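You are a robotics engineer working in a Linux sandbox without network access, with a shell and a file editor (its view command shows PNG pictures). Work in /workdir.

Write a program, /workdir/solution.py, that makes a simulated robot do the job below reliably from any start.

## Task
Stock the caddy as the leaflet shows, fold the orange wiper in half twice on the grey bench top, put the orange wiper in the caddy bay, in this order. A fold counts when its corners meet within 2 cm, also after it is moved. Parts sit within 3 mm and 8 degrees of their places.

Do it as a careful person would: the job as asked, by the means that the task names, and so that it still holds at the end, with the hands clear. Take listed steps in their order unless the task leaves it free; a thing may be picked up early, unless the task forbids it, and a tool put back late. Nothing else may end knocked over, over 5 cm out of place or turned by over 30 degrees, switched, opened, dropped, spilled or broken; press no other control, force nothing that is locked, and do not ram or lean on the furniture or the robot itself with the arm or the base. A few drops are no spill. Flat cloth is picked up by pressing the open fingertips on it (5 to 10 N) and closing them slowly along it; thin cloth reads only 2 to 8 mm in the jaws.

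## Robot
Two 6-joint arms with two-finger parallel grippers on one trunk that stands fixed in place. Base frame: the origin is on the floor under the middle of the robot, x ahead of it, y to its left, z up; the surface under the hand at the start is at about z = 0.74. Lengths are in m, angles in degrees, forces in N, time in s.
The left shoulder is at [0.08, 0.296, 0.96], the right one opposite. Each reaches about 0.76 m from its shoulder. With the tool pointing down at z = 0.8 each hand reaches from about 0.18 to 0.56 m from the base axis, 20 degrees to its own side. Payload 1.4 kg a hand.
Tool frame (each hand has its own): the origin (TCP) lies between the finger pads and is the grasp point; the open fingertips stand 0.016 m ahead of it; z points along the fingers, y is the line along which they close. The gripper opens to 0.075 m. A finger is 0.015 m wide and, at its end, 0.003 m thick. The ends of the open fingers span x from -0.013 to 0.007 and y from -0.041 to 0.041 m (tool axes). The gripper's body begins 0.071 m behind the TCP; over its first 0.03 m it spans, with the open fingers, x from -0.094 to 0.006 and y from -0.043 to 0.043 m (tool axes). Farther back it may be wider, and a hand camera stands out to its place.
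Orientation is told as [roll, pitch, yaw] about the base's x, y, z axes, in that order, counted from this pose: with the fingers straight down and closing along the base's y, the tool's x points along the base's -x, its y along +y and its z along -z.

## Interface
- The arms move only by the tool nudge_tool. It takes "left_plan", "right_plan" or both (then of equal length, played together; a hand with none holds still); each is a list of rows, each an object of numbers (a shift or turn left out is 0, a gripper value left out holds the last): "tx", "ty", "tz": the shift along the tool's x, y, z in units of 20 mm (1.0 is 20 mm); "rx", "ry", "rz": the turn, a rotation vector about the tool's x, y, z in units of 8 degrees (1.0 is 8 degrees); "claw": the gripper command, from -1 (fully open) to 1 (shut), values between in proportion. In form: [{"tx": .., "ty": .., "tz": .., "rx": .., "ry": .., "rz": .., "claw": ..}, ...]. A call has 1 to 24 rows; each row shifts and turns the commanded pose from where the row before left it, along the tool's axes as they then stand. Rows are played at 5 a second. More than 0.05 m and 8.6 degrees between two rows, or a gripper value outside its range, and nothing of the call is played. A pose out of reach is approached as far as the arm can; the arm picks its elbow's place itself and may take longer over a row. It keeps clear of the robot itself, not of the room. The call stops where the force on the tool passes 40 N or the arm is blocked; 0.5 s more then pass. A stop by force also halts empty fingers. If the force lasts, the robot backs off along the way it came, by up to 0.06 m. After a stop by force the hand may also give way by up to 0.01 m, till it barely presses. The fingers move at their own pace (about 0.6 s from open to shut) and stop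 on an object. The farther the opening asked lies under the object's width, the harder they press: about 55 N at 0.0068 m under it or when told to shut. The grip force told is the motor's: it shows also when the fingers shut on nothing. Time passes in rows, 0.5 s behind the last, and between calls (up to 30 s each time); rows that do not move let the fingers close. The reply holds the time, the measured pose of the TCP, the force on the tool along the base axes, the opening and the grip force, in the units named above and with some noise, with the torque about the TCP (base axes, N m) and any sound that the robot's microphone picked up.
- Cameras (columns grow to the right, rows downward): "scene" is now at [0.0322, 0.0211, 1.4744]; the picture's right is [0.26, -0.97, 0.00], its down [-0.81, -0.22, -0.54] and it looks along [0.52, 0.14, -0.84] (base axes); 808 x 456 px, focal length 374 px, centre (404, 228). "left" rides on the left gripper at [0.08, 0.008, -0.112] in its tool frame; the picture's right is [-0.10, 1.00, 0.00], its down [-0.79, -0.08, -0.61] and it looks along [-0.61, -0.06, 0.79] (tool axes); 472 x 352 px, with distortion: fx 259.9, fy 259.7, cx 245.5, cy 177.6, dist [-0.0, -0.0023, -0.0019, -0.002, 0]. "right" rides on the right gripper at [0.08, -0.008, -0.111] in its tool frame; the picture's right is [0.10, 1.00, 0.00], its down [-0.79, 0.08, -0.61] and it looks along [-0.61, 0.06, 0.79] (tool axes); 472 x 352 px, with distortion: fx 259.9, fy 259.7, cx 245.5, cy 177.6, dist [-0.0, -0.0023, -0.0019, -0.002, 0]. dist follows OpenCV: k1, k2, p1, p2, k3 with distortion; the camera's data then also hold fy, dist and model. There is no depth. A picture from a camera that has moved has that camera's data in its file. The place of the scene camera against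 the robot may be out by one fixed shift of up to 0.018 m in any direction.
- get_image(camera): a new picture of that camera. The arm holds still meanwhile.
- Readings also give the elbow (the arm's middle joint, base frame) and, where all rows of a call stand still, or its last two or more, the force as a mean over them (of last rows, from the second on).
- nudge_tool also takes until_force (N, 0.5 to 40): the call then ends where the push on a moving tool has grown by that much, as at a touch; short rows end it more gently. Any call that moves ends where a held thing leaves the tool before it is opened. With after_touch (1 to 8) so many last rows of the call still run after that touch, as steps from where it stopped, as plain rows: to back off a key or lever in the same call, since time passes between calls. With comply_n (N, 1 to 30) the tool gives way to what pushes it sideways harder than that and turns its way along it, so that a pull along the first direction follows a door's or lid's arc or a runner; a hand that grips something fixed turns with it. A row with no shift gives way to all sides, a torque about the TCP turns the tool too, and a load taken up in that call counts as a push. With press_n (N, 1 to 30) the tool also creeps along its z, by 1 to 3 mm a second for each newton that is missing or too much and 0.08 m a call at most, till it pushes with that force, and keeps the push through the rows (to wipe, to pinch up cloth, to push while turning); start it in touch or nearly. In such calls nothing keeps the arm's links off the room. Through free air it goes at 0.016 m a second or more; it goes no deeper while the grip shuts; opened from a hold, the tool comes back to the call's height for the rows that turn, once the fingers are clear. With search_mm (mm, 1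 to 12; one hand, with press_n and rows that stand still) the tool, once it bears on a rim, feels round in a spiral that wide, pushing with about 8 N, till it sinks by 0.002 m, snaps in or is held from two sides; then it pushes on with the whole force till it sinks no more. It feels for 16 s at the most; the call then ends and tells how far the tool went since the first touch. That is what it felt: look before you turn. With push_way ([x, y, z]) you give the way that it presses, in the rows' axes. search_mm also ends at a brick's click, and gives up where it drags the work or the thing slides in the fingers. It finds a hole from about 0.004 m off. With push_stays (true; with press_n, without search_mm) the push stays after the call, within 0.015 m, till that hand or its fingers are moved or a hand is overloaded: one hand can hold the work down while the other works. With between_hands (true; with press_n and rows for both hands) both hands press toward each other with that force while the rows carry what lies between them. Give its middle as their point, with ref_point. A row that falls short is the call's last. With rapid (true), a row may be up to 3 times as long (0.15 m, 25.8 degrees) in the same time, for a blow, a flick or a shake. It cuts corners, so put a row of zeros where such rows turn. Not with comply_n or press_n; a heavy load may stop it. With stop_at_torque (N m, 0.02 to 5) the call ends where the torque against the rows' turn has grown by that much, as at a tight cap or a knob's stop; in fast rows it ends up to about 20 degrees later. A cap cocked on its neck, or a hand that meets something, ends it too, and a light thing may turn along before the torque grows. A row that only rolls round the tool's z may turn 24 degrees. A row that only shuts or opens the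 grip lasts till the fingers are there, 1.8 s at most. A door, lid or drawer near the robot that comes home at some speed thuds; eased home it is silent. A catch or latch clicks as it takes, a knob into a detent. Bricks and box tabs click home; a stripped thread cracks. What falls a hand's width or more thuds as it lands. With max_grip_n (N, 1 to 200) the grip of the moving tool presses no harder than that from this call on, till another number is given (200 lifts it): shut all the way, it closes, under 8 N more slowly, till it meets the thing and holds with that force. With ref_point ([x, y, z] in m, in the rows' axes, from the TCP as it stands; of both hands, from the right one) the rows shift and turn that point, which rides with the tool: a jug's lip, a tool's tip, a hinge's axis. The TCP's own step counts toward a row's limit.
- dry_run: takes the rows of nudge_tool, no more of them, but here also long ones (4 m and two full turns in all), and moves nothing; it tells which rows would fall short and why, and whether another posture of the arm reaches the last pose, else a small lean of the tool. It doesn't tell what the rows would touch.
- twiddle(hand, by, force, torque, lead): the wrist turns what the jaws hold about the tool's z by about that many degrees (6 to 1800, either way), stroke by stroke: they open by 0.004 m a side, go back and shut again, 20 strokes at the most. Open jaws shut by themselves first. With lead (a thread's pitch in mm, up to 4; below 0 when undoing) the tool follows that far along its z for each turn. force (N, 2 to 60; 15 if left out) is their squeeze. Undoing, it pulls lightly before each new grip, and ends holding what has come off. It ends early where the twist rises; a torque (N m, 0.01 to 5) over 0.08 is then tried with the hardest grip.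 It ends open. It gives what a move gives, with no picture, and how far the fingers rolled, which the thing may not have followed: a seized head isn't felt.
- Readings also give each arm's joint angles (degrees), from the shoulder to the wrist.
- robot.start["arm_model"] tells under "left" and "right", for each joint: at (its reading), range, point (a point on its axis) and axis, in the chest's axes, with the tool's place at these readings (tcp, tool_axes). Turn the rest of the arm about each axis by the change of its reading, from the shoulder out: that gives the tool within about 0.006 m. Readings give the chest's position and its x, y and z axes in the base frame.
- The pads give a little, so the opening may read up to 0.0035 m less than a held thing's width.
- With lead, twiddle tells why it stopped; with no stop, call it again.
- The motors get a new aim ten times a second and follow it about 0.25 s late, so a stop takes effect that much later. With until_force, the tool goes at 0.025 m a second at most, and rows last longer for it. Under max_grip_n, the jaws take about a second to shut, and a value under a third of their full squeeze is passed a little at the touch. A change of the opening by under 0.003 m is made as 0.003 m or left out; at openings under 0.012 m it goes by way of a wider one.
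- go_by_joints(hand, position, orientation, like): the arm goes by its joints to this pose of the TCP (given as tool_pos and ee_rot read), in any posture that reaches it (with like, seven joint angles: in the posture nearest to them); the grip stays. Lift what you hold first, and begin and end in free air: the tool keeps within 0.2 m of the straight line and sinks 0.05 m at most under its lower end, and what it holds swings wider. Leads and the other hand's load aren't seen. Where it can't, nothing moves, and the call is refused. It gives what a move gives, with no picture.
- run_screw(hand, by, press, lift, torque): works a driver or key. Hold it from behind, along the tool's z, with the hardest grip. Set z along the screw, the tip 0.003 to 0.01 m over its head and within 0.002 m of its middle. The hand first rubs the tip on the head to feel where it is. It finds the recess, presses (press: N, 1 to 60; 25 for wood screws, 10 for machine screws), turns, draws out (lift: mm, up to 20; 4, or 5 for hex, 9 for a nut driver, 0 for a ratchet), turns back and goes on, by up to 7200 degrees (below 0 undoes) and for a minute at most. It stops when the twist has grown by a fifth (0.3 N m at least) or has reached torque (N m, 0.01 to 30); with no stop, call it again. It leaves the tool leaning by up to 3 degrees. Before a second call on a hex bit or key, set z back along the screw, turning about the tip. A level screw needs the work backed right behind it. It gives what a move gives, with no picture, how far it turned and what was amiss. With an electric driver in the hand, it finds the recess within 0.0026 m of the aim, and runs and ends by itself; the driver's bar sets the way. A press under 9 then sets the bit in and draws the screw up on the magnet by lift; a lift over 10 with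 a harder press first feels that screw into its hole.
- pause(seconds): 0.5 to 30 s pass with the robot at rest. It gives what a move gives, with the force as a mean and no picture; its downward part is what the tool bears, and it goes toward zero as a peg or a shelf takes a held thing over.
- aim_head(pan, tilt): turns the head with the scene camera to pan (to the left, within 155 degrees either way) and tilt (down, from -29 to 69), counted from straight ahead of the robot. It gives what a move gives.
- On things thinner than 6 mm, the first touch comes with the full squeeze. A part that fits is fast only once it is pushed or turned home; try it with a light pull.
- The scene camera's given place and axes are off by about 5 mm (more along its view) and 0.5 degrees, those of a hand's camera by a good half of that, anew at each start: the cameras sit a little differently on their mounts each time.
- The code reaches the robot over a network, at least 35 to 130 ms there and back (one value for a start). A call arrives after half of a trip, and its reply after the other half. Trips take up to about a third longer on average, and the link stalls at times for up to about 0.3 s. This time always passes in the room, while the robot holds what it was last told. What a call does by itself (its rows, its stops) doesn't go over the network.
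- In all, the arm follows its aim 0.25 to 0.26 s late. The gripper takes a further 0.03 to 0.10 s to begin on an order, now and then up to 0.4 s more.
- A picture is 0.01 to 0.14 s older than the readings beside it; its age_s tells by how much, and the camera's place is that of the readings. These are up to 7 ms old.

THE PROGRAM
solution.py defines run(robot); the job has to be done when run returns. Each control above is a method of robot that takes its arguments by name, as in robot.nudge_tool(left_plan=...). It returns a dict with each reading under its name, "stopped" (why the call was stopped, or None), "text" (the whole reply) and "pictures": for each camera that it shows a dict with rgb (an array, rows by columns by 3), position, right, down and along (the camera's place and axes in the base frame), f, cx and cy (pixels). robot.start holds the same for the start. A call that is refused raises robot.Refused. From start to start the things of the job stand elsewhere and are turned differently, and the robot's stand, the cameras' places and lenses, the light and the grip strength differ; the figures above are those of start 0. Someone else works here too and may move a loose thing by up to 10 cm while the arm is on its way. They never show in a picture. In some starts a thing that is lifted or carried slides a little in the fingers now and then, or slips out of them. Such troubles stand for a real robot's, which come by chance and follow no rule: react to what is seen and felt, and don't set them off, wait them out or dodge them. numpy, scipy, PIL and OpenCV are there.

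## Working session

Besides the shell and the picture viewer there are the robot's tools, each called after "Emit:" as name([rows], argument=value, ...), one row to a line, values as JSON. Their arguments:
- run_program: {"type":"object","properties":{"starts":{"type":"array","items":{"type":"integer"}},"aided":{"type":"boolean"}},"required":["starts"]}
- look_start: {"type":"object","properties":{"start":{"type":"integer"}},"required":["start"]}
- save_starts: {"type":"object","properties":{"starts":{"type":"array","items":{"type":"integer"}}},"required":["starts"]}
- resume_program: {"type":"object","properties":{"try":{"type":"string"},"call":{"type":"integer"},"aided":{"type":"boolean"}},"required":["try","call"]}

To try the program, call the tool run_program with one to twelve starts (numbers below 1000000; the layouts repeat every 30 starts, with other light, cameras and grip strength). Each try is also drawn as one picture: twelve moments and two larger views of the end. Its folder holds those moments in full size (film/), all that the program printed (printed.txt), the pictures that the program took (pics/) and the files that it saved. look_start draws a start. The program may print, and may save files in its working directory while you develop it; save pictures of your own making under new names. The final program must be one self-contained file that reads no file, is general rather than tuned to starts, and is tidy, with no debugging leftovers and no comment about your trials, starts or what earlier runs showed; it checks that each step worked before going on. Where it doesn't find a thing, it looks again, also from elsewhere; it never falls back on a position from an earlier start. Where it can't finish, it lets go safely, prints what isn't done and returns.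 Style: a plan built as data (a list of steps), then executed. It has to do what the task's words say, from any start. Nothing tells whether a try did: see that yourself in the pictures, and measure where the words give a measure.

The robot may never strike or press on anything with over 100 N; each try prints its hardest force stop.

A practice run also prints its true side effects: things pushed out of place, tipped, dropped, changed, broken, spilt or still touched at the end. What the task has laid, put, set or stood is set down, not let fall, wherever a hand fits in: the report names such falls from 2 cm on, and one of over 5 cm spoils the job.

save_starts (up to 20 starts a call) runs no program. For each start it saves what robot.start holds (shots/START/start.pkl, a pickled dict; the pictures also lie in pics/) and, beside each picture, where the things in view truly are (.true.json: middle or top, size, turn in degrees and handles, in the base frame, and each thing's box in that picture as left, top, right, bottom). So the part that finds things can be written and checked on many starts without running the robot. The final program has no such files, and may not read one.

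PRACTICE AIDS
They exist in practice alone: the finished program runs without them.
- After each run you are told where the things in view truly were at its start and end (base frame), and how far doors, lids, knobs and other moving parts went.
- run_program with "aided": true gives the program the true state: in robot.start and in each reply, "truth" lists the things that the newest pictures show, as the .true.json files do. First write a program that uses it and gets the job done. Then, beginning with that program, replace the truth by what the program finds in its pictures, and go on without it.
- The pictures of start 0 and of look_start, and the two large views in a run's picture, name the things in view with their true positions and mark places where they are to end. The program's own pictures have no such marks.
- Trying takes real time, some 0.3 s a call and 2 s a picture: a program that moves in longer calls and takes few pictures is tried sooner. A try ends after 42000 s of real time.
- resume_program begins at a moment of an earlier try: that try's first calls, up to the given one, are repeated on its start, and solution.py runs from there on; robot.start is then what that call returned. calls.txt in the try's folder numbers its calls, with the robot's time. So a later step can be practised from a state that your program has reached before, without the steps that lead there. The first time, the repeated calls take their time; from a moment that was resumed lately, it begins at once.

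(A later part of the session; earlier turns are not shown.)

```bash
cd /workdir/dev; grep -n "def cover" -A22 src/35_parts.py; sed -n '/^def finger/,/^def park_pose/p' src/30_deck.py | head -120; cat > t1.py <<'E'
from lib import *
ims=[]
for n in ('v007_left','v008_right','v013_left'):
    v=load_view(f'../runs/025_start25/{n}.pkl'); im=cv2.resize(v.rgb,None,fx=2,fy=2,interpolation=cv2.INTER_CUBIC).clip(0,255).astype(np.uint8)[...,::-1].copy()
    for s in (-1,1):
        for x in (-0.013,0.007):
            for t in (0,0.003):
                p=v.project(carry(v.tool,[x,s*(v.opening/2+t),0.016])); cv2.circle(im,tuple(((p+.5)*2-.5).round().astype(int)),1,(255,0,0),-1)
    ims.append(im[::-1,::-1])
cv2.imwrite('../view/v.png',np.hstack(ims[:2]))
E
python3 t1.py
```

```text
176:def cover(view, pose, hand=None, parts=(), grow=2):
177-    """A test for pixels that a hand's own fingers or these parts take up in a view."""
178-    mask = np.zeros(view.rgb.shape[:2], np.uint8)
179-    solids = []
180-    if hand is not None:
181-        tool, opening = hand
182-        for side in (-1, 1):
183-            solids.append(carry(tool, [(x, side * (opening / 2 + out), z) for z, far_x, thick in FINGER_SHAPE
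184-                                       for x in (0.007, far_x) for out in (0, thick)]))
185-        solids.append(carry(tool, list(product((-0.094, 0.008), (-0.06, 0.06), (-0.062, -0.1)))))
186-    around = level(np.arange(0, 360, 20.0))
187-    for part in parts:
188-        rings = [around * radius + UP * height for height, radius in zip(part.kind.heights, part.kind.radii)]
189-        solids += [carry(frame_about(part), np.r_[low, high]) for low, high in zip(rings, rings[1:])]
190-    for solid in solids:
191-        if ((solid - pose[:3, 3]) @ pose[:3, 2] > 0.01).all():
192-            cv2.fillConvexPoly(mask, cv2.convexHull(np.round(view.project(solid, pose)).astype(np.int32)), 1)
193-    mask = cv2.dilate(mask, np.ones((2 * grow + 1,) * 2, np.uint8))
194-
195-    def hidden(pixels):
196-        cells = np.clip(np.round(pixels), 0, np.array(mask.shape[::-1]) - 1).astype(int)
197-        return mask[cells[..., 1], cells[..., 0]] > 0
198-
```

View /workdir/view/v.png

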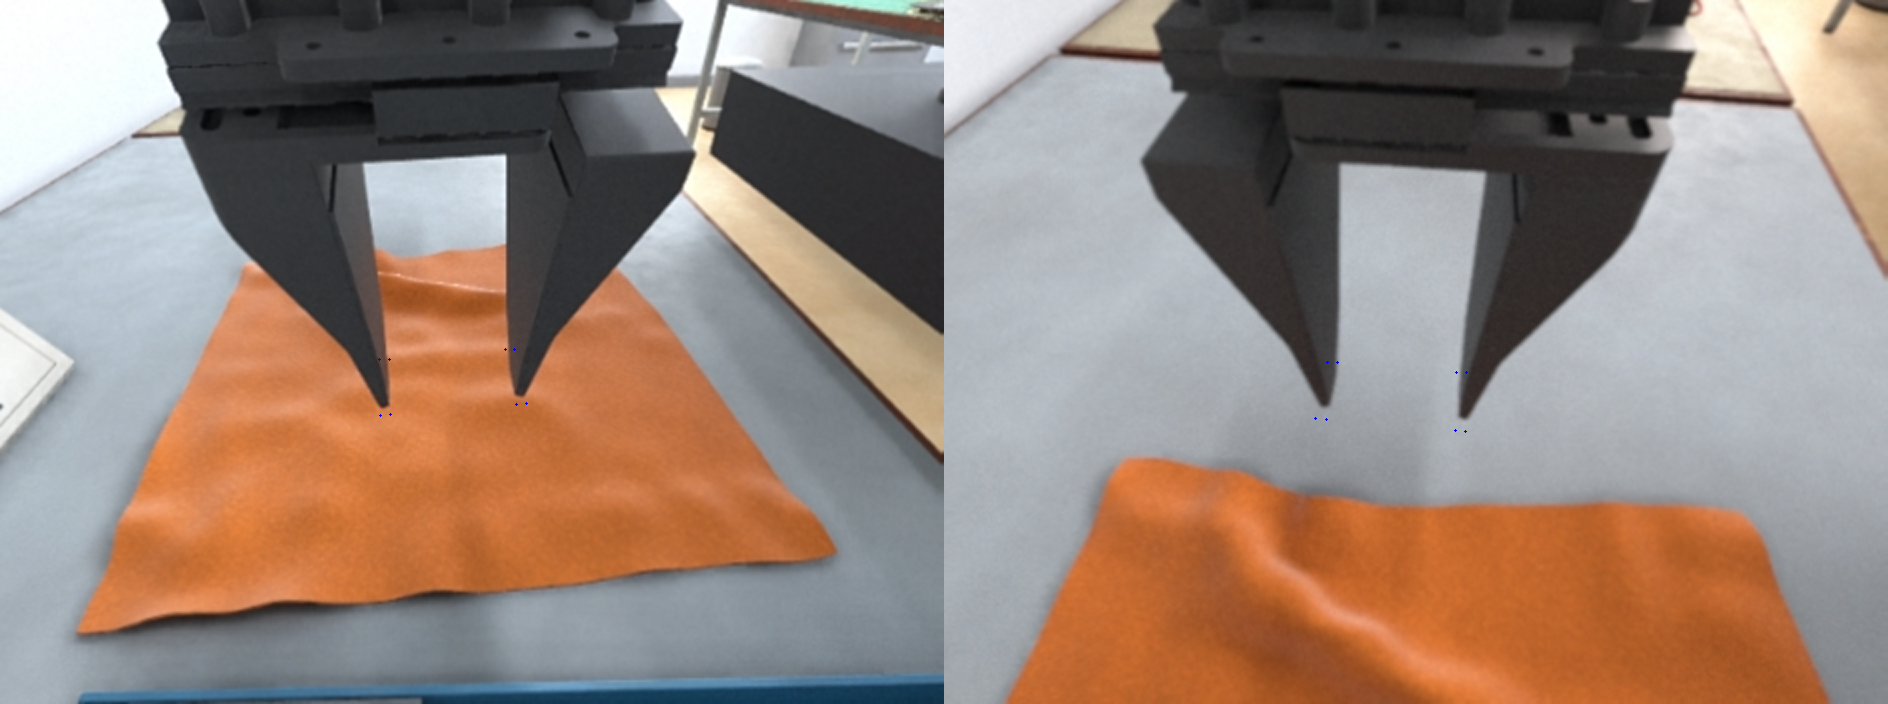

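```bash
cd /workdir/dev; cat src/30_deck.py; cat ../runs/014_start25/log.txt | head -12 | cut -c1-330
```

```text
# ---------------------------------------------------------------- finding the caddy

BENCH_CHART = Chart((0.10, -0.62), (0.90, 0.62), 0.002)


def bench_colour(view):
    """The colour of the bare bench, which takes up most of the middle of the work area."""
    pixels = view.project(Chart((0.35, -0.35), (0.65, 0.35), 0.01).points(BENCH_Z))
    colours = view.sample(pixels)[view.inside(pixels)]
    tints = tint(colours)
    plain = np.linalg.norm(tints - np.median(tints, 0), axis=1) < 0.08
    return np.median(colours[plain], 0)


def blueness(view):
    tints = tint(view.rgb) - tint(bench_colour(view))
    return tints @ np.float32([-0.8, 0.2, 0.6])


def caddy_outline(caddy, eye):
    """Points along the caddy's outline as seen from the eye, and outward directions."""
    points, outward = [], []
    for axis in (0, 1):
        for sign in (-1, 1):
            local = np.zeros((30, 3))
            local[:, axis] = sign * CADDY_HALF[axis]
            local[:, 1 - axis] = np.linspace(-0.9, 0.9, 30) * CADDY_HALF[1 - axis]
            side, normal = carry(caddy, local), sign * caddy[:3, axis]
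            side[:, 2] = np.where((eye - side) @ normal > 0, BENCH_Z, DECK_Z)
            points.append(side)
            outward.append(np.tile(normal, (30, 1)))
    return np.concatenate(points), np.concatenate(outward)


def outline_marks(view, caddy, blue, reach):
    """Where the caddy's outline is seen: points in its frame, their pixels and normals."""
    points, outward = caddy_outline(caddy, view.eye)
    pixels, normals = image_normals(view, points, np.cross(UP, outward))
    normals *= np.sign(((view.project(points + 1e-3 * outward) - pixels) * normals).sum(1, keepdims=True))
    steps = np.arange(-reach, reach + 0.1, 0.5)
    inner, outer = (view.sample(pixels[:, None] + (steps + aside)[:, None] * normals[:, None], blue)
                    for aside in (-0.75, 0.75))
    offsets, strength, found = peaks(inner - outer, steps)
    found &= strength > 0.04
    return carry(np.linalg.inv(caddy), points[found]), (pixels + offsets[:, None] * normals)[found], normals[found]


def find_caddy(view):
    """The caddy's pose from a scene picture, or None."""
    blue = blueness(view)
    pixels = view.project(BENCH_CHART.points(BAY_Z))
    mask = (view.sample(pixels, blurred(blue, 1.0)) > 0.2) & view.inside(pixels)
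    bay = largest_patch(ndimage.binary_opening(mask, np.ones((15, 15))))
    if bay.sum() * BENCH_CHART.cell**2 < 0.025:
        return None
    middle, _, heading = cv2.minAreaRect(BENCH_CHART.place(np.argwhere(bay)).astype(np.float32))
    heading = (heading + 45) % 90 - 45
    guess = np.r_[middle - BAY_MIDDLE[0] * level(heading)[:2], heading]
    for reach in (8, 5, 3, 2):
        points, seen, normals = outline_marks(view, caddy_pose(*guess), blue, reach)
        if len(points) < 50:
            return None
        guess = least_squares(lambda v: ((view.project(carry(caddy_pose(*v), points)) - seen) * normals).sum(1),
                              guess, loss="cauchy", f_scale=reach / 4, x_scale=[0.01, 0.01, 1]).x
    return caddy_pose(*guess)


def ring_samples(count):
    """Points round the deck's coloured rings in the caddy's frame, outward directions, hues."""
    rings = [kind for kind in KINDS if kind.paint not in ("white", "black")]
    around = level(np.arange(count) * 360 / count)
    points = np.concatenate([kind.socket + kind.ring * around for kind in rings])
    return points, np.tile(around, (len(rings), 1)), np.repeat([PAINTS[kind.paint] for kind in rings], count, 0)


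def search_deck(view, camera, reach):
    """A rough pose of the camera in the caddy's frame, from a guess that may be far off."""
    points, _, colours = ring_samples(16)
    tints = tint(blurred(view.rgb, 1.0))
    ridges = blurred(tints, 1.0) - blurred(tints, 4.0)
    border = 4 * reach
    maps = {colour: np.pad(np.clip(ridges @ unit(tint(colour)).astype(np.float32), -0.03, 0.08), border)
            for colour in set(map(tuple, colours))}
    sight = carry(np.linalg.inv(camera), points.mean(0))
    best = (-np.inf, camera, None)
    for turn in np.radians(np.arange(-9, 10, 3)):
        for nearer in (-0.04, 0.0, 0.04):
            trial = camera @ small_motion(np.r_[sight * nearer, unit(sight) * turn])
            pixels = np.round(view.project(points, trial)).astype(int)
            votes = np.zeros((2 * reach + 1,) * 2, np.float32)
            for colour, (u, v) in zip(colours, np.maximum(pixels + border - reach, 0)):
                window = maps[tuple(colour)][v:v + 2 * reach + 1, u:u + 2 * reach + 1]
                if window.shape == votes.shape:
                    votes += window
            if votes.max() > best[0]:
                v, u = np.unravel_index(votes.argmax(), votes.shape)
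                best = (votes.max(), trial, pixels + [u - reach, v - reach])
    _, camera, pixels = best
    fit = least_squares(lambda six: np.r_[(view.project(points, camera @ small_motion(six)) - pixels).ravel(),
                                          six[:3] / 0.002], np.zeros(6))
    return camera @ small_motion(fit.x)


def ring_marks(view, camera, points, outward, colours, reach):
    """The middle of each ring's coloured line, looked for across where it is expected."""
    pixels, normals = image_normals(view, points, np.cross(UP, outward), camera)
    half_width = np.abs(((view.project(points + 0.0014 * outward, camera) - pixels) * normals).sum(1))
    steps = np.arange(-reach, reach + 0.1, 0.5)
    hues = unit(colours - colours.mean(1, keepdims=True))

    def strength(aside):
        places = pixels[:, None] + (steps + aside[:, None])[..., None] * normals[:, None]
        return (view.sample(places) * hues[:, None]).sum(-1)

    line = sum(strength(k * half_width / 2) for k in (-1, 0, 1)) / 3
    flanks = strength(-half_width - 1.8), strength(half_width + 1.8)
    offsets, height, found = peaks(line - sum(flanks) / 2, steps)
    nearest = np.abs(steps - offsets[:, None]).argmin(1)
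    uneven = np.abs(flanks[0] - flanks[1])[np.arange(len(nearest)), nearest]
    found &= (height > 5) & (uneven < 0.9 * height) & view.inside(pixels, 6)
    return pixels + offsets[:, None] * normals, normals, found


@dataclass
class Sighting:
    """A camera's pose in the caddy's frame, and the covariance of its six errors."""

    view: View
    camera: np.ndarray
    spread: np.ndarray
    marks: int

    @property
    def caddy(self):
        return self.view.pose @ np.linalg.inv(self.camera)


def sight_deck(view, caddy, search=0, hidden=None):
    """Fit the deck's rings to a hand camera's picture; None if too little of them is seen."""
    camera = between(caddy, view.pose)
    if search:
        camera = search_deck(view, camera, search)
    points, outward, colours = ring_samples(32)
    if hidden is not None:
        free = ~hidden(view.project(points, camera))
        points, outward, colours = points[free], outward[free], colours[free]
    trust = np.repeat([1 / 0.05, 1 / 0.2], 3)
    six = np.zeros(6)
    for reach in (5, 4, 3, 2, 1.5):
        if len(points) < 30:
            return None
        seen, normals, found = ring_marks(view, camera @ small_motion(six), points, outward, colours, reach)

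        def misses(trial):
            pixels = view.project(points[found], camera @ small_motion(trial))
            return np.r_[((pixels - seen[found]) * normals[found]).sum(1), trial * trust]

        fit = least_squares(misses, six, loss="cauchy", f_scale=reach / 4)
        six = fit.x
    marks = int((np.abs(fit.fun[:-6]) < 0.7).sum())
    if marks < 30:
        return None
    return Sighting(view, camera @ small_motion(six), np.linalg.inv(fit.jac.T @ fit.jac), marks)


# ---------------------------------------------------------------- calibration

FINGERTIPS = np.array([[0.005, -0.0385, 0.015], [0.005, 0.0385, 0.015]])


def seen_fingertips(views):
    """Pixels of the open fingertips: they stay dark while all else changes between pictures."""
    view = views[0]
    grey = np.sort([each.rgb.mean(-1) for each in views], 0)[-2]
    tips = []
    for guess in view.project(carry(view.read, FINGERTIPS), view.given):
        corner = np.round(guess).astype(int) - (22, 25)
        window = cv2.resize(grey[corner[1]:corner[1] + 55, corner[0]:corner[0] + 45], None, fx=4, fy=4)
        dark, bright = np.percentile(window, [3, 50])
        rows, columns = np.nonzero(largest_patch(window < dark + 0.45 * (bright - dark)))
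        end = rows < rows.min() + 10
        tip = corner + (np.array([columns[end].mean(), rows.min()]) + 0.5) / 4 - 0.5
        tips.append(tip if np.linalg.norm(tip - guess) < 20 else guess)
    return np.array(tips)


def fit_arms(rig, sightings, caddy):
    """Fit both arms' errors and the caddy's pose to sightings of the deck; returns that pose."""
    usual = np.r_[np.zeros(6), 0.5, 3.7, np.zeros(6)]
    spread = np.r_[1, 1, 1, 1.5, 2.5, 4, 1.0, 1.5, [0.003] * 3, [np.radians(0.35)] * 3]
    wobble = np.diag(np.repeat([0.0006, np.radians(0.12)], 3) ** 2)
    weights = {hand: [np.linalg.inv(np.linalg.cholesky(each.spread + wobble)) for each in group]
               for hand, group in sightings.items()}
    tips = {hand: seen_fingertips([each.view for each in group]) for hand, group in sightings.items()}
    dbg_save('tips', tips=tips)  #dbg

    def unpack(values):
        errors = dict(zip(sightings, usual + values[3:].reshape(-1, len(usual)) * spread))
        return caddy @ caddy_pose(*(values[:3] * [0.012, 0.012, 0.5])), errors

    def misses(values):
        place, errors = unpack(values)
        terms = [values]
        for hand, group in sightings.items():
            mount = small_motion(errors[hand][8:])
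            for each, weight in zip(group, weights[hand]):
                camera = reading_error(hand, each.view.read, errors[hand]) @ each.view.given @ mount
                terms.append(weight @ six_of(between(place @ each.camera, camera)))
            view = group[0].view
            pixels = view.project(carry(view.read, FINGERTIPS), view.given @ mount)
            terms.append((pixels - tips[hand]).ravel() / 0.8)
        return np.concatenate(terms)

    fit = least_squares(misses, np.zeros(3 + len(usual) * len(sightings)), loss="soft_l1", f_scale=2.0, max_nfev=20)
    place, errors = unpack(fit.x)
    dbg('cal', np.sqrt(np.mean(fit.fun**2)), place[:2, 3], {h: np.r_[e[:8], e[8:11] * 1e3, np.degrees(e[11:])] for h, e in errors.items()})  #dbg
    for hand, values in errors.items():
        rig.arms[hand].errors, rig.arms[hand].camera_error = values[:8], small_motion(values[8:])
    return place


def fit_scene_camera(view, caddy, seen_caddy):
    """The correction that makes the scene camera see the caddy where the hands found it."""
    points, seen, normals = outline_marks(view, seen_caddy, blueness(view), 2)
    points = carry(caddy, points)
    spread = np.repeat([0.009, np.radians(0.3)], 3)

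    def misses(values):
        pixels = view.project(points, view.given @ small_motion(values * spread))
        return np.r_[((pixels - seen) * normals).sum(1) / 1.5, values]

    return small_motion(least_squares(misses, np.zeros(6), loss="soft_l1").x * spread)


def deck_viewpoints(hand, caddy, count=7):
    """Varied tool poses, clear of all on the bench, from which the hand's camera sees the deck."""
    deck = carry(caddy, [0.096, 0.0, DECK_Z])
    straight = heading_of(deck - arm_root(hand))
    poses = []
    for aside, lean, roll in product(range(-40, 41, 20), range(0, 46, 15), (-15, 0, 15)):
        axes = tool_axes(straight + aside, lean, roll)
        for distance in np.arange(0.18, 0.40, 0.02):
            pose = pose_of(deck - distance * unit(axes @ [-0.36, 0.0, 0.93]) - axes @ CAMERA_PLACE, axes)
            wrist = arm_points(hand, joints_at(hand, pose))[2]
            if (lowest_of(pose) > BENCH_Z + 0.115 and wrist[1] < caddy[1, 3] + 0.28
                    and in_reach(hand, pose[:3, 3], axes, spare=0.02)):
                poses.append(pose)
                break
    angles = np.array([joints_at(hand, pose) for pose in poses])
    apart = np.linalg.norm(angles[:, None] - angles, axis=-1)
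    chosen = [apart.sum(1).argmin()]
    while len(chosen) < min(count, len(poses)):
        chosen.append(apart[chosen].min(0).argmax())
    return [poses[k] for k in sorted(chosen, key=lambda k: angles[k, 5])]


def park_pose(hand):
    return tool_pose([0.28, 0.29 * SIDE[hand], 1.14], 0, 55)


def calibrate(rig, caddy):
    """Show the deck to both hands' cameras and fit the arms; returns the caddy's pose."""
    sightings = {}
    for hand in SIDE:
        sightings[hand] = []
        for pose in deck_viewpoints(hand, caddy):
            rig.swing({hand: pose})
            sighting = sight_deck(rig.look(hand), caddy, search=50)
            if sighting and sighting.marks > 100:
                sightings[hand].append(sighting)
        rig.swing({hand: park_pose(hand)})
        if len(sightings[hand]) < 4:
            raise Trouble(f"the {hand} hand's camera does not find the caddy's deck")
    return fit_arms(rig, sightings, caddy)


[331s c0 t104.8] track left 9 1.9
[331s c0 t104.8] track right 9 2.2
[350s c2 t110.4] wiper hanging [[0.55, -0.143, 1.007], [0.573, -0.157, 0.818], [0.522, -0.387, 0.791], [0.572, -0.363, 1.051]] 0.17 1.069 sides [0.226 0.191 0.237 0.266]
[350s c2 t110.4] [(0.0024, array([-0.69, -0.77, -0.23])), (0.0024, array([-1.28,  0.63, -1.01]))]
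[350s c2 t110.4] track left 9 0.0
[350s c2 t110.4] track right 9 0.0
[370s c4 t117.7] track left 9 0.7
[370s c4 t117.7] track right 9 0.0
[375s c6 t123.0] wiper flat [[0.237, -0.134, 0.743], [0.393, -0.105, 0.755], [0.429, -0.391, 0.741], [0.22, -0.404, 0.743]] 0.71 0.781 sides [0.271 0.159 0.288 0.209]
[375s c6 t123.0] chosen [(np.float64(5.0), np.float64(-7.5), array([ 0.3875, -0.1533,  0.742 ]), [20, 30]), (np.float64(2.6), np.float64(0.0), array([ 0.414 , -0.3445,  0.742 ]), [0, 0])]
[375s c6 t123.0] track left 9 0.6
[376s c6 t123.0] track right 9 0.0
```

```bash
cd /workdir/dev; cat > t1.py <<'E'
from lib import *
import lib,pickle
c=pickle.load(open('../runs/025_start25/s000_cal.pkl','rb')); lib._D.caddy=caddy=c['caddy']; print(caddy[:2,3],heading_of(caddy[:3,0]),{h:(a,six_of(b)) for h,(a,b) in c['arms'].items()},six_of(c['scene']))
ims=[]
for n in ('v007_left','v008_right','v001_left','v016_right'):
    v=load_view(f'../runs/025_start25/{n}.pkl'); lib._D.truth=v.truth; T=v.truth
    im=cv2.resize(v.rgb,None,fx=2,fy=2,interpolation=cv2.INTER_CUBIC).clip(0,255).astype(np.uint8)[...,::-1].copy()
    b=T['grey bench top']; 
    if n=='v007_left': print(b,T['care caddy'])
    cx,cy=T['care caddy']['centre'][:2]
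    def rect(x0,x1,y0,y1,z): 
        q=np.array([(x0,y0,z),(x1,y0,z),(x1,y1,z),(x0,y1,z)]); return np.concatenate([np.linspace(a,b,60) for a,b in zip(q,np.roll(q,1,0))])
    P=mine(np.r_[rect(cx-.19,cx+.49,cy-.805,cy+.375,.74),rect(cx-.15,cx+.15,cy-.1,cy+.1,.764),T['orange wiper']['own_corners']])
    P=P[(P-v.eye)@v.pose[:3,2]>0.02]
    for p in v.project(P):
        if abs(p).max()<2000: cv2.circle(im,tuple(((p+.5)*2-.5).round().astype(int).tolist()),2,(0,255,0),-1)
    ims.append(im[::-1,::-1])
cv2.imwrite('../view/v.png',np.vstack([np.hstack(ims[:2]),np.hstack(ims[2:])]))
E
python3 t1.py
```

```text
[0.3553 0.0447] -2.3129718987012224 {'left': (array([ 2.3924, -0.8664,  0.0404, -3.3   ,  1.17  , -1.4156,  1.1812,  4.4062]), array([-0.001 , -0.0019, -0.0049,  0.    ,  0.0034,  0.0016])), 'right': (array([-3.138 ,  0.5839,  0.0407,  2.7475, -1.7641, -3.8758, -0.4167,  4.4573]), array([-0.0003,  0.0002, -0.0009,  0.0003, -0.0012, -0.0005]))} [ 0.0068  0.0026 -0.0004 -0.0026  0.0206  0.0318]
{'name': 'grey bench top', 'top': [0.498, -0.16, 0.74], 'size': [1.18, 0.68], 'yaw': -90.0} {'name': 'care caddy', 'centre': [0.348, 0.055, 0.752], 'size': [0.2, 0.3, 0.024], 'yaw': -90.0, 'tilt': 0, 'foot_top_z': [0.74, 0.764]}
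```

View /workdir/view/v.png

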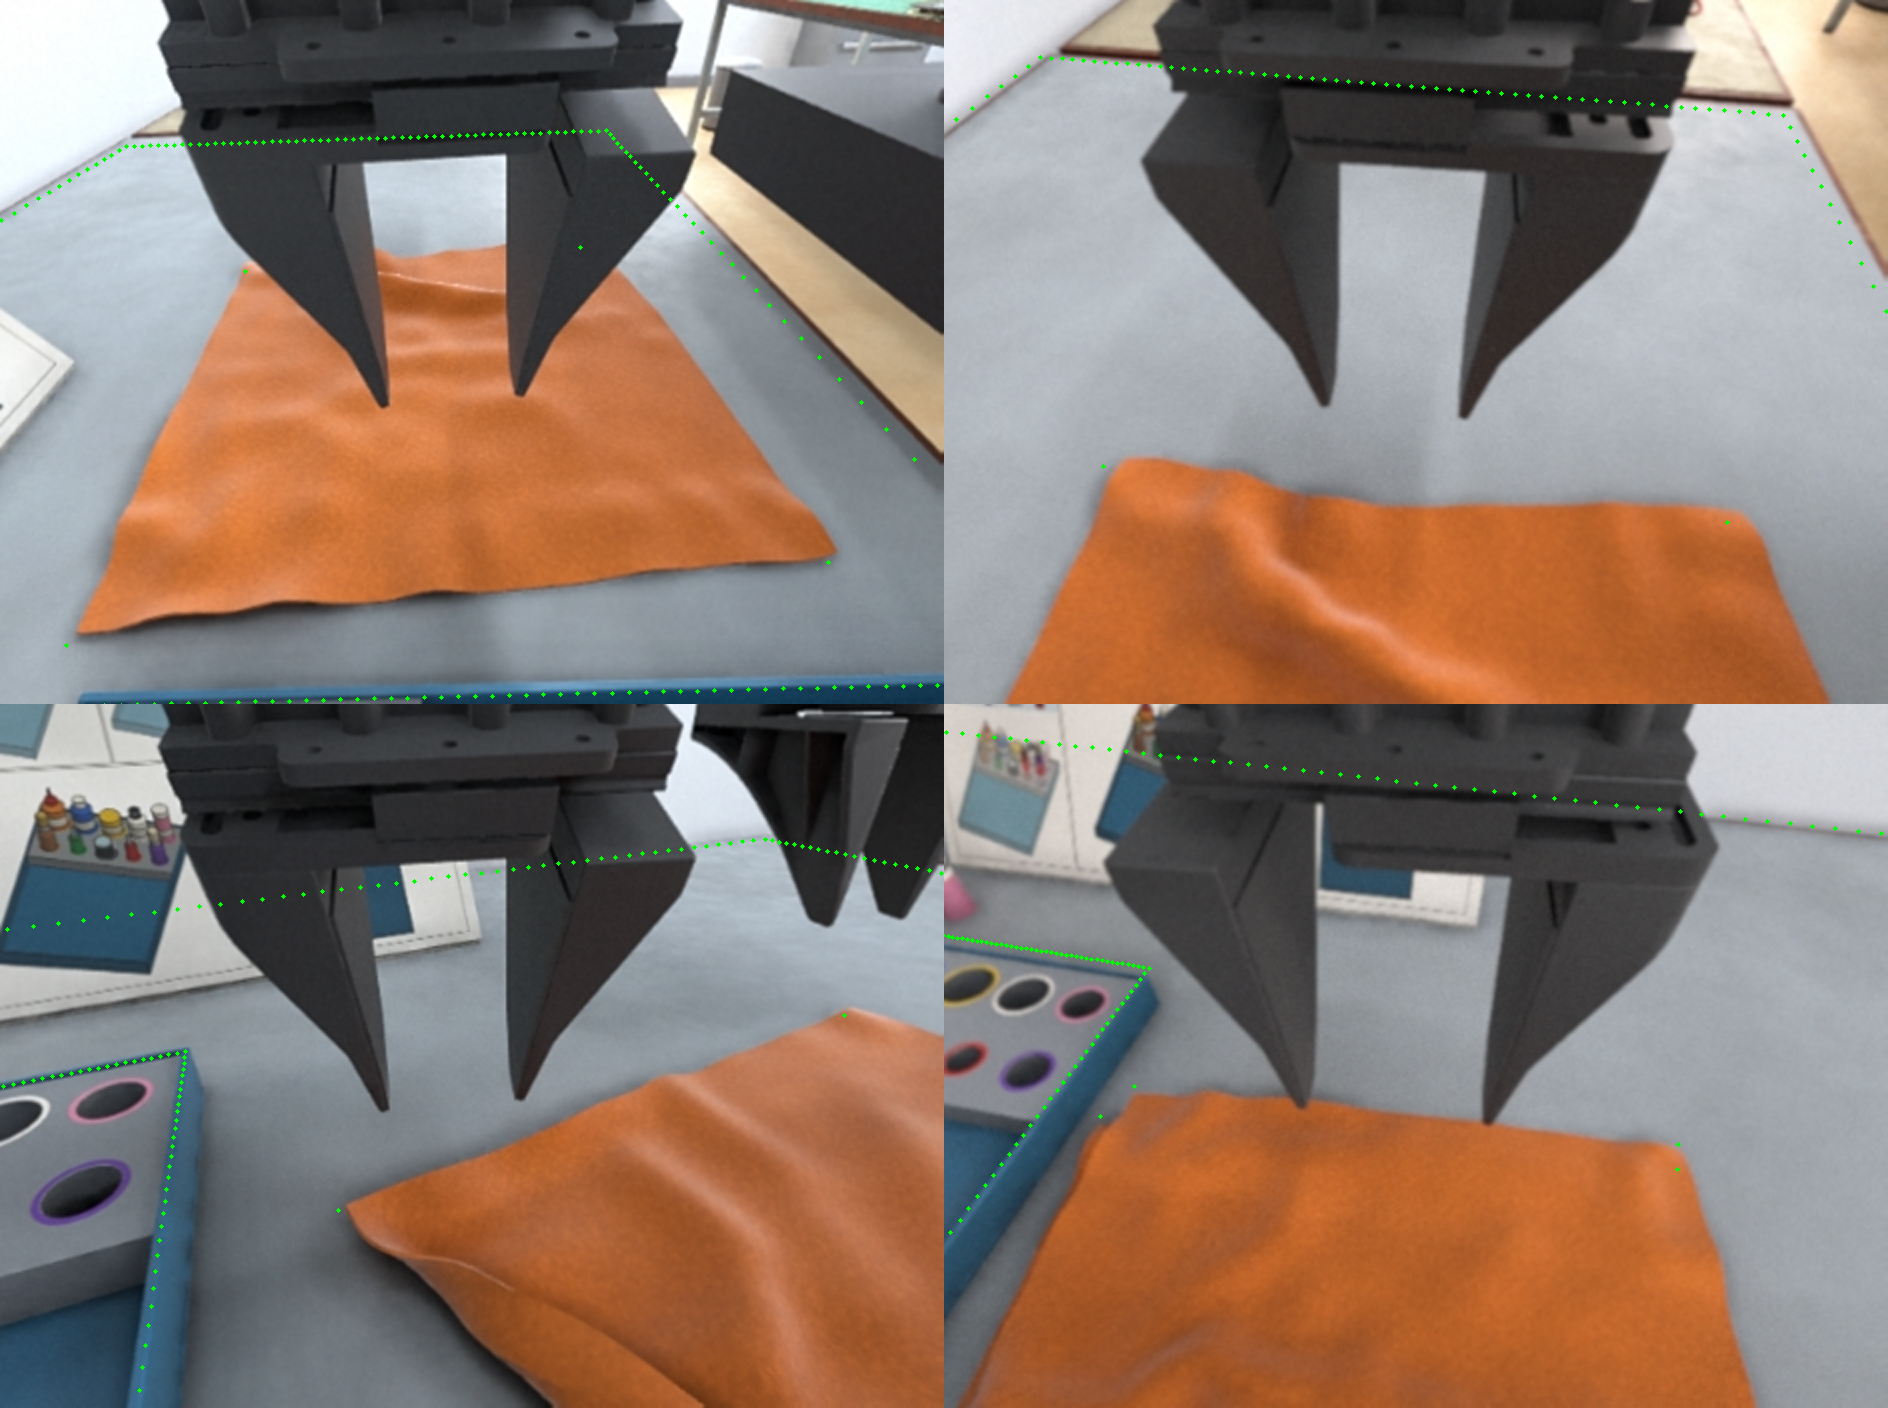

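```bash
cd /workdir/dev; cat fit2.py; cat e3.py; ls ../runs | head -20 | tr '\n' ' '; grep -h "cal " ../runs/0{07,08,09,10,11}_*/log.txt | cut -c1-420 | sed 's/array//g' | head -12; python3 - <<'E'
import pickle,numpy as np
np.set_printoptions(precision=4,suppress=True,linewidth=200)
s=pickle.load(open('/workdir/shots/25/start.pkl','rb'))
print(s['arm_model']['right']); print({k:v for k,v in s.items() if 'chest' in k})
E
```

```text
from trk import *
from kin import *
np.set_printoptions(precision=2,suppress=True,linewidth=190)
O=pickle.load(open('cal.pkl','rb'))
for o in O:
    h=o['hand']; o['p']=np.array(o['read'][h+'_tool_pos']); o['R']=rot_of(o['read'][h+'_ee_rot'])
    o['qq']=np.delete(o['read'][h+'_joint angles'],2); o['P'],o['A'],p,R=arm_chain(h,o['qq']); o['fk']=np.r_[(p-o['p'])*1e3,np.degrees(Rot.from_matrix(R@o['R'].T).as_rotvec())]
    P=o['P']; m=[(1.2,(P[1]+P[2])/2,1),(1.0,(P[2]+P[3])/2,2),(0.4,P[3],3),(0.35,P[4],4),(0.6,P[4]+0.07*R[:,2]+0.005*R[:,0],5)]
    o['tau']=np.array([sum(np.cross(c-P[j],[0,0,-9.81*w])@o['A'][j] for w,c,k in m if k>=j) for j in range(6)])
print('fk err',np.abs([o['fk'] for o in O]).max(0))
def fit(S,mode):
    rows=[];ys=[]
    for i,o in enumerate(S):
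        tgt=np.array([*o['cad'],0.764])+[0.096,0,0]
        Q=o['pose'][1]@o['given'][1].T; w=Rot.from_matrix(Q).as_rotvec()
        y=np.r_[(o['pose'][0]+Q@(o['p']-o['given'][0])-o['p'])*1e3,np.degrees(w)*3]
        c=o['p']
        tw=lambda a,pt:np.r_[np.cross(a,c-pt)*17.45,a*3]
        J=[tw(a,pt) for a,pt in zip(o['A'],o['P'])]
        cols=J+[np.r_[o['R'][:,k],0,0,0] for k in range(3)]+[tw(o['R'][:,k],o['given'][0]) for k in range(3)]
        if mode>=1: cols+=[J[j]*o['tau'][j] for j in (1,2,3,4)]
        if mode>=2: cols+=[J[j]*np.tanh(o['tau'][j]/.1) for j in (3,4)]
        if mode>=3:
            dq=o['qq']-(S[i-1]['qq'] if i else o['qq'])
            cols+=[J[j]*np.tanh(dq[j]/2) for j in range(6)]
        if mode>=4: cols+=[np.r_[np.eye(3)[k],0,0,0] for k in range(3)]
        rows.append(np.array(cols).T); ys.append(y)
    A=np.vstack(rows); y=np.concatenate(ys); n=A.shape[1]
    pr=np.r_[[2,2,2,3,3,5],[3,3,3,.5,.5,.5],np.ones(n-12)]
    if mode>=4: pr[-3:]=2
    x=np.linalg.lstsq(np.vstack([A/.5,np.diag(1/pr)]),np.r_[y/.5,np.zeros(n)],rcond=None)[0]
    r=(A@x-y).reshape(-1,6); print('  ',mode,'res',r.std(0)/[1,1,1,3,3,3],'dq',x[:6],'cam',x[6:12],x[12:])
for run in ['006_start0','006_start30','006_start22']:
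  for h in SIDE:
    print(run,h)
    for mode in (0,1,3): fit([o for o in O if o['run']==run and o['hand']==h],mode)
def run(robot):
    rig=Rig(robot)
    rig.swing({h:park_pose(h) for h in SIDE})
    rig.take(robot.aim_head(pan=0,tilt=57))
    view=rig.look('scene'); seen=find_caddy(view); dbg('caddy',seen[:2,3],heading_of(seen[:3,0]),_D.truth['care caddy']['centre'])
    caddy=calibrate(rig,seen)
    rig.scene_error=fit_scene_camera(view,caddy,seen); dbg('scene err',six_of(rig.scene_error))
    rig.look('scene'); dbg_save('cal',caddy=caddy,arms={h:(a.errors,a.camera_error) for h,a in rig.arms.items()},scene=rig.scene_error)
    for k in KINDS:
        if k.name not in _D.truth: continue
        c=np.array(_D.truth[k.name]['centre'])
        for lean in (25,35,45,55):
            hd=heading_of(c-arm_root('left')); ax=tool_axes(hd,lean)
            p=at_height(c,0.875)-level(hd)*(0.0+(lean-25)*0.002)
            if in_reach('left',p,ax):
                rig.move('left',pose_of(p,ax)); rig.look('left'); break
    rig.swing({'left':park_pose('left')})
002_start1 004_start0 005_start0 006_start0 006_start22 006_start30 007_start25 007_start26 007_start3 007_start5 007_start6 007_start9 008_start0 008_start3 009_start0 009_start3 010_start0 010_start10 010_start25 011_start0 [38s c33 t41.8] cal 1.0434599835924256 [0.3571 0.0455] {'left': ([ 2.1067, -0.4553,  0.1291, -3.6128,  1.0953, -1.6122,  1.1683,  3.1428, -0.9689,  2.0875, -5.8666,  0.1228,  0.2238,  0.0383]), 'right': ([-3.283 ,  1.1011, -0.0806,  2.5681, -1.7706, -4.0563, -0.766 ,  4.611 , -0.7279,  3.8207, -1.1906,  0.1508, -0.0033,  0.0316])}
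[37s c33 t41.0] cal 0.8529891704290851 [0.4068 0.1023] {'left': ([-0.2626,  0.0536,  0.1376, -1.214 , -0.296 ,  2.3045, -0.1399,  4.2016, -2.3283,  5.8211, -1.4766, -0.0256,  0.4099,  0.151 ]), 'right': ([-1.1441,  0.717 ,  0.0094, -0.2583, -0.4112, -2.5507,  0.219 ,  3.9716, -0.4364,  3.2141, -3.4723,  0.0558, -0.3691, -0.123 ])}
[34s c33 t38.5] cal 0.8790328707353879 [0.5053 0.0928] {'left': ([ 0.665 ,  0.0439, -0.0442, -1.57  , -0.7707,  2.8209,  0.3686,  3.1911,  1.2067,  1.5092, -0.3263, -0.4272,  0.1352,  0.0566]), 'right': ([-1.9118,  1.3555, -0.3872,  1.8376,  0.5418,  1.7203, -0.7447,  4.8198,  0.0557,  4.7808, -0.7329, -0.1166,  0.1554,  0.1322])}
[37s c33 t41.8] cal 0.9187507871225623 [0.4483 0.2095] {'left': ([-1.3326,  0.0025,  0.2621,  0.7334, -0.9411,  1.6426,  0.1505,  2.5482, -1.4953,  4.5602, -2.9769, -0.0404,  0.2268,  0.0306]), 'right': ([-0.6056,  0.2176,  0.1269, -0.7494, -2.8358, -1.3535,  0.9182,  2.4052, -1.319 ,  7.098 ,  2.9099, -0.0255,  0.2923,  0.1571])}
[36s c33 t40.5] cal 0.7587501022649136 [0.5026 0.1534] {'left': ([ 0.4319,  0.5967, -0.4206,  0.1167,  1.4828,  1.391 , -0.2309,  3.1264,  0.9336,  2.9234,  8.2809, -0.5159,  0.1419, -0.0183]), 'right': ([-0.1495,  0.5868,  0.2643, -0.2231,  1.489 ,  0.3019, -0.2695,  4.5199,  0.8654,  1.3592,  3.5623, -0.009 , -0.1127, -0.0729])}
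[34s c33 t38.0] cal 0.8045508406924406 [0.4478 0.0585] {'left': ([-0.5193,  1.0826, -0.4309,  1.6412,  0.9775, -0.6365, -0.5398,  3.559 ,  1.2003,  4.9423, -3.3634,  0.2868,  0.1365,  0.0083]), 'right': ([-0.1807,  1.0445, -0.5402,  0.6147, -0.6955, -0.09  , -0.0556,  3.8728, -0.0976,  5.9396,  0.7383, -0.2511, -0.0665,  0.155 ])}
[33s c33 t40.9] cal 0.6632677563406418 [0.4472 0.1598] {'left': ([-0.3471, -0.2268,  0.1503,  0.9731, -0.0277, -5.6342, -0.0225,  4.5477, -1.66  ,  1.7694,  0.2179, -0.1424,  0.0307, -0.0415]), 'right': ([ 1.6618,  0.3412, -0.568 , -0.5907,  2.9576, -1.7173, -0.1553,  3.9108,  0.0581,  1.3539, -0.336 , -0.1594, -0.2215, -0.2908])}
[31s c33 t38.6] cal 0.7674308675955761 [0.5031 0.0933] {'left': ([ 0.6762, -0.7626,  0.2731, -1.382 , -0.8244,  2.7045,  0.8418,  4.1123,  0.7299, -2.1341,  0.1349, -0.4317,  0.1975,  0.0199]), 'right': ([-1.7933,  0.5722, -0.179 ,  2.1952,  0.5447,  1.7724, -0.1757,  3.9319,  0.8449,  1.3291, -0.2353, -0.0657,  0.0778,  0.104 ])}
[37s c33 t41.2] cal 0.6845936298986572 [0.4478 0.1596] {'left': ([-0.3686, -0.1093, -0.0103,  1.0466,  0.0501, -5.6252, -0.0724,  4.5173, -2.1723,  1.5789,  0.2648, -0.172 ,  0.0709, -0.0904]), 'right': ([ 1.627 ,  0.4613, -0.756 , -0.5096,  2.9787, -1.8162, -0.2286,  3.9151, -0.2094,  1.2838, -0.3392, -0.1604, -0.1798, -0.2182])}
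[34s c33 t35.6] cal 0.7965803282673246 [0.5125 0.0544] {'left': ([-0.266 , -0.6169,  0.1816, -2.3693, -0.2046, -1.6923,  0.3685,  4.0291, -0.4414, -0.6311, -3.8398,  0.0501,  0.3305,  0.2094]), 'right': ([-0.2918, -0.051 , -0.5318, -2.3167, -0.6226, -3.8343,  0.1374,  3.7943,  3.8395, -1.1388,  4.5476, -0.1396,  0.0199,  0.0785])}
[38s c33 t42.4] cal 1.011112426198816 [0.3553 0.0447] {'left': ([ 2.3924, -0.8664,  0.0404, -3.3   ,  1.17  , -1.4156,  1.1812,  4.4062, -1.0456, -1.8823, -4.9074,  0.0004,  0.1933,  0.094 ]), 'right': ([-3.138 ,  0.5839,  0.0407,  2.7475, -1.7641, -3.8758, -0.4167,  4.4573, -0.338 ,  0.1508, -0.9358,  0.0172, -0.0706, -0.0296])}
[34s c33 t38.8] cal 0.8113046915096367 [0.5031 0.0938] {'left': ([ 0.6157, -0.8507,  0.363 , -1.416 , -0.7929,  2.9223,  0.9112,  4.0451,  0.7046, -2.0751, -0.2415, -0.409 ,  0.1882,  0.1063]), 'right': ([-1.7219,  0.7164, -0.3617,  2.2859,  0.5475,  1.6789, -0.3572,  3.9648,  0.4005,  0.9873,  0.0146, -0.0673,  0.144 ,  0.1154])}
{'at': [43.69, 16.0, 0.0, 84.11, 79.49, 90.02, 43.65], 'range': [[-148.0, 173.0], [-88.0, 118.0], [0.0, 0.0], [2.0, 175.0], [-88.0, 88.0], [2.0, 178.0], [-118.0, 118.0]], 'point': [[0.06, -0.3, -0.0409], [0.0744, -0.2862, 0.0], [0.0744, -0.2862, 0.0], [0.1271, -0.2359, 0.2538], [0.3091, -0.062, 0.2698], [0.338, -0.0344, 0.1961], [0.3097, -0.0616, 0.1605]], 'axis': [[0.0, 0.0, 1.0], [-0.6907, 0.7231, 0.0], [0.0, 0.0, 0.0], [-0.6907, 0.7231, 0.0], [-0.6907, 0.7231, 0.0], [-0.7231, -0.6907, -0.0069], [0.0053, 0.0045, -1.0]], 'slides': [False, False, False, False, False, False, False], 'tcp': [0.2664, -0.061, 0.0293], 'tool_axes': [[-1.0, -0.0007, -0.0053], [-0.0007, 1.0, 0.0045], [0.0053, 0.0045, -1.0]]}
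{'chest position': [-0.0001, 0.0003, 0.9599], 'chest axes': [[1.0, -0.0002, 0.0], [0.0002, 1.0, 0.0], [0.0, 0.0, 1.0]]}
```

```bash
cd /workdir/dev; cat > e4.py <<'E'
def wide_viewpoints(room,hand,count):
    caddy=room.caddy; deck=carry(caddy,[0.096,0.0,DECK_Z]); straight=heading_of(deck-arm_root(hand))
    G=np.array(list(product(range(-110,111,10),range(-20,71,10),range(-40,41,20),np.arange(0.17,0.36,0.045),(-0.5,-0.36),(-0.25,0,0.25))))
    axes=tool_axes(straight+G[:,0],G[:,1],G[:,2]); sight=unit(np.einsum('nij,nj->ni',axes,np.c_[G[:,4]+0.12,G[:,5],np.full(len(G),0.93)]))
    pts=deck-G[:,3:4]*sight-axes@CAMERA_PLACE
    ok=in_reach(hand,pts,axes,spare=0.025,room=12)&(sight[:,2]<-0.55); pts,axes=pts[ok],axes[ok]
    b=arm_balls(hand,pts,axes,0.075)
    ok=(room.clearance(b)>0.05)&((b[0][...,2]-b[1]).min(1)>BENCH_Z+0.125)&(balls_apart(b,balls_at(other(hand),park_pose(other(hand))))>0.07); pts,axes=pts[ok],axes[ok]
    A=solve_arm(hand,pts,axes)[0]; Aw=A*[2,1.5,1,1.3,1.3,0.7]
    ch=[cdist(Aw,Aw.mean(0)[None]).argmin()]
    while len(ch)<count: ch.append(cdist(Aw,Aw[ch]).min(1).argmax())
    order=[ch.pop(0)]
    while ch: order.append(ch.pop(cdist(A[ch],A[order[-1]][None]).argmin()))
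    dbg(hand,len(A),A.min(0),A.max(0))
    return [pose_of(pts[k],axes[k]) for k in order]
def run(robot):
    rig=Rig(robot); rig.swing({h:park_pose(h) for h in SIDE}); rig.take(robot.aim_head(pan=0,tilt=57))
    view=rig.look('scene'); caddy=find_caddy(view); room=dev_room(caddy); out=[]
    for h in SIDE:
        for pose in wide_viewpoints(room,h,30):
            try: travel(rig,room,{h:pose},height=BENCH_Z+0.2)
            except Exception as e: dbg('skip',e); continue
            before=joints_at(h,rig.arms[h].read)
            v=rig.look(h); s=sight_deck(v,caddy,search=50)
            out.append(dict(h=h,n=v.n,read=v.read,given=v.given,cmd=rig.arms[h].command,q=_D.last[h+'_joint angles'],camera=s and s.camera,spread=s and s.spread,marks=s and s.marks))
        dbg(h,[o['marks'] for o in out if o['h']==h])
        travel(rig,room,{h:park_pose(h)},height=BENCH_Z+0.2)
    dbg_save('wide',out=out,truth=_D.truth,seen=caddy)
E
python3 build.py e4.py; cat > t2.py <<'E'
from lib import *
exec(open('e4.py').read())
import time
for c in ((.348,.055),(.498,.055),(.448,.205)):
  for h in SIDE: t=time.time(); wide_viewpoints(dev_room(caddy_pose(*c,0)),h,30); print(time.time()-t)
E
python3 t2.py
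```

```text
left 2333 [  -6.6184  -24.9589   50.5291    0.9355   41.5761 -105.9987] [ 71.3532  53.1863 150.0384  75.9142 138.2352 105.9987]
1.8970584869384766
right 1734 [   9.7682   -7.9181   49.6403    0.61     41.8871 -105.94  ] [ 73.5706  55.855  138.6019  75.933  138.1129 105.94  ]
0.821155309677124
left 1327 [  -3.8751    6.1925   49.686     3.9476   42.3545 -105.4359] [ 53.1666  56.0307 125.1854  74.6739 137.6455 105.4359]
0.7165391445159912
right 811 [   8.038    17.07     49.6907    7.3398   46.472  -105.6306] [ 59.1935  54.9727 112.1744  69.4128 133.528  105.6306]
0.3336973190307617
left 2393 [ -24.4945  -15.1549   49.8477    0.1977   41.6217 -105.891 ] [ 46.7043  52.2508 143.9378  75.9783 138.3783 105.891 ]
1.1078948974609375
right 329 [  25.5098   28.917    49.6533   12.3445   56.3924 -104.1391] [ 66.923   54.6987  95.7127  63.1569 123.6076 104.1391]
0.16766571998596191
```

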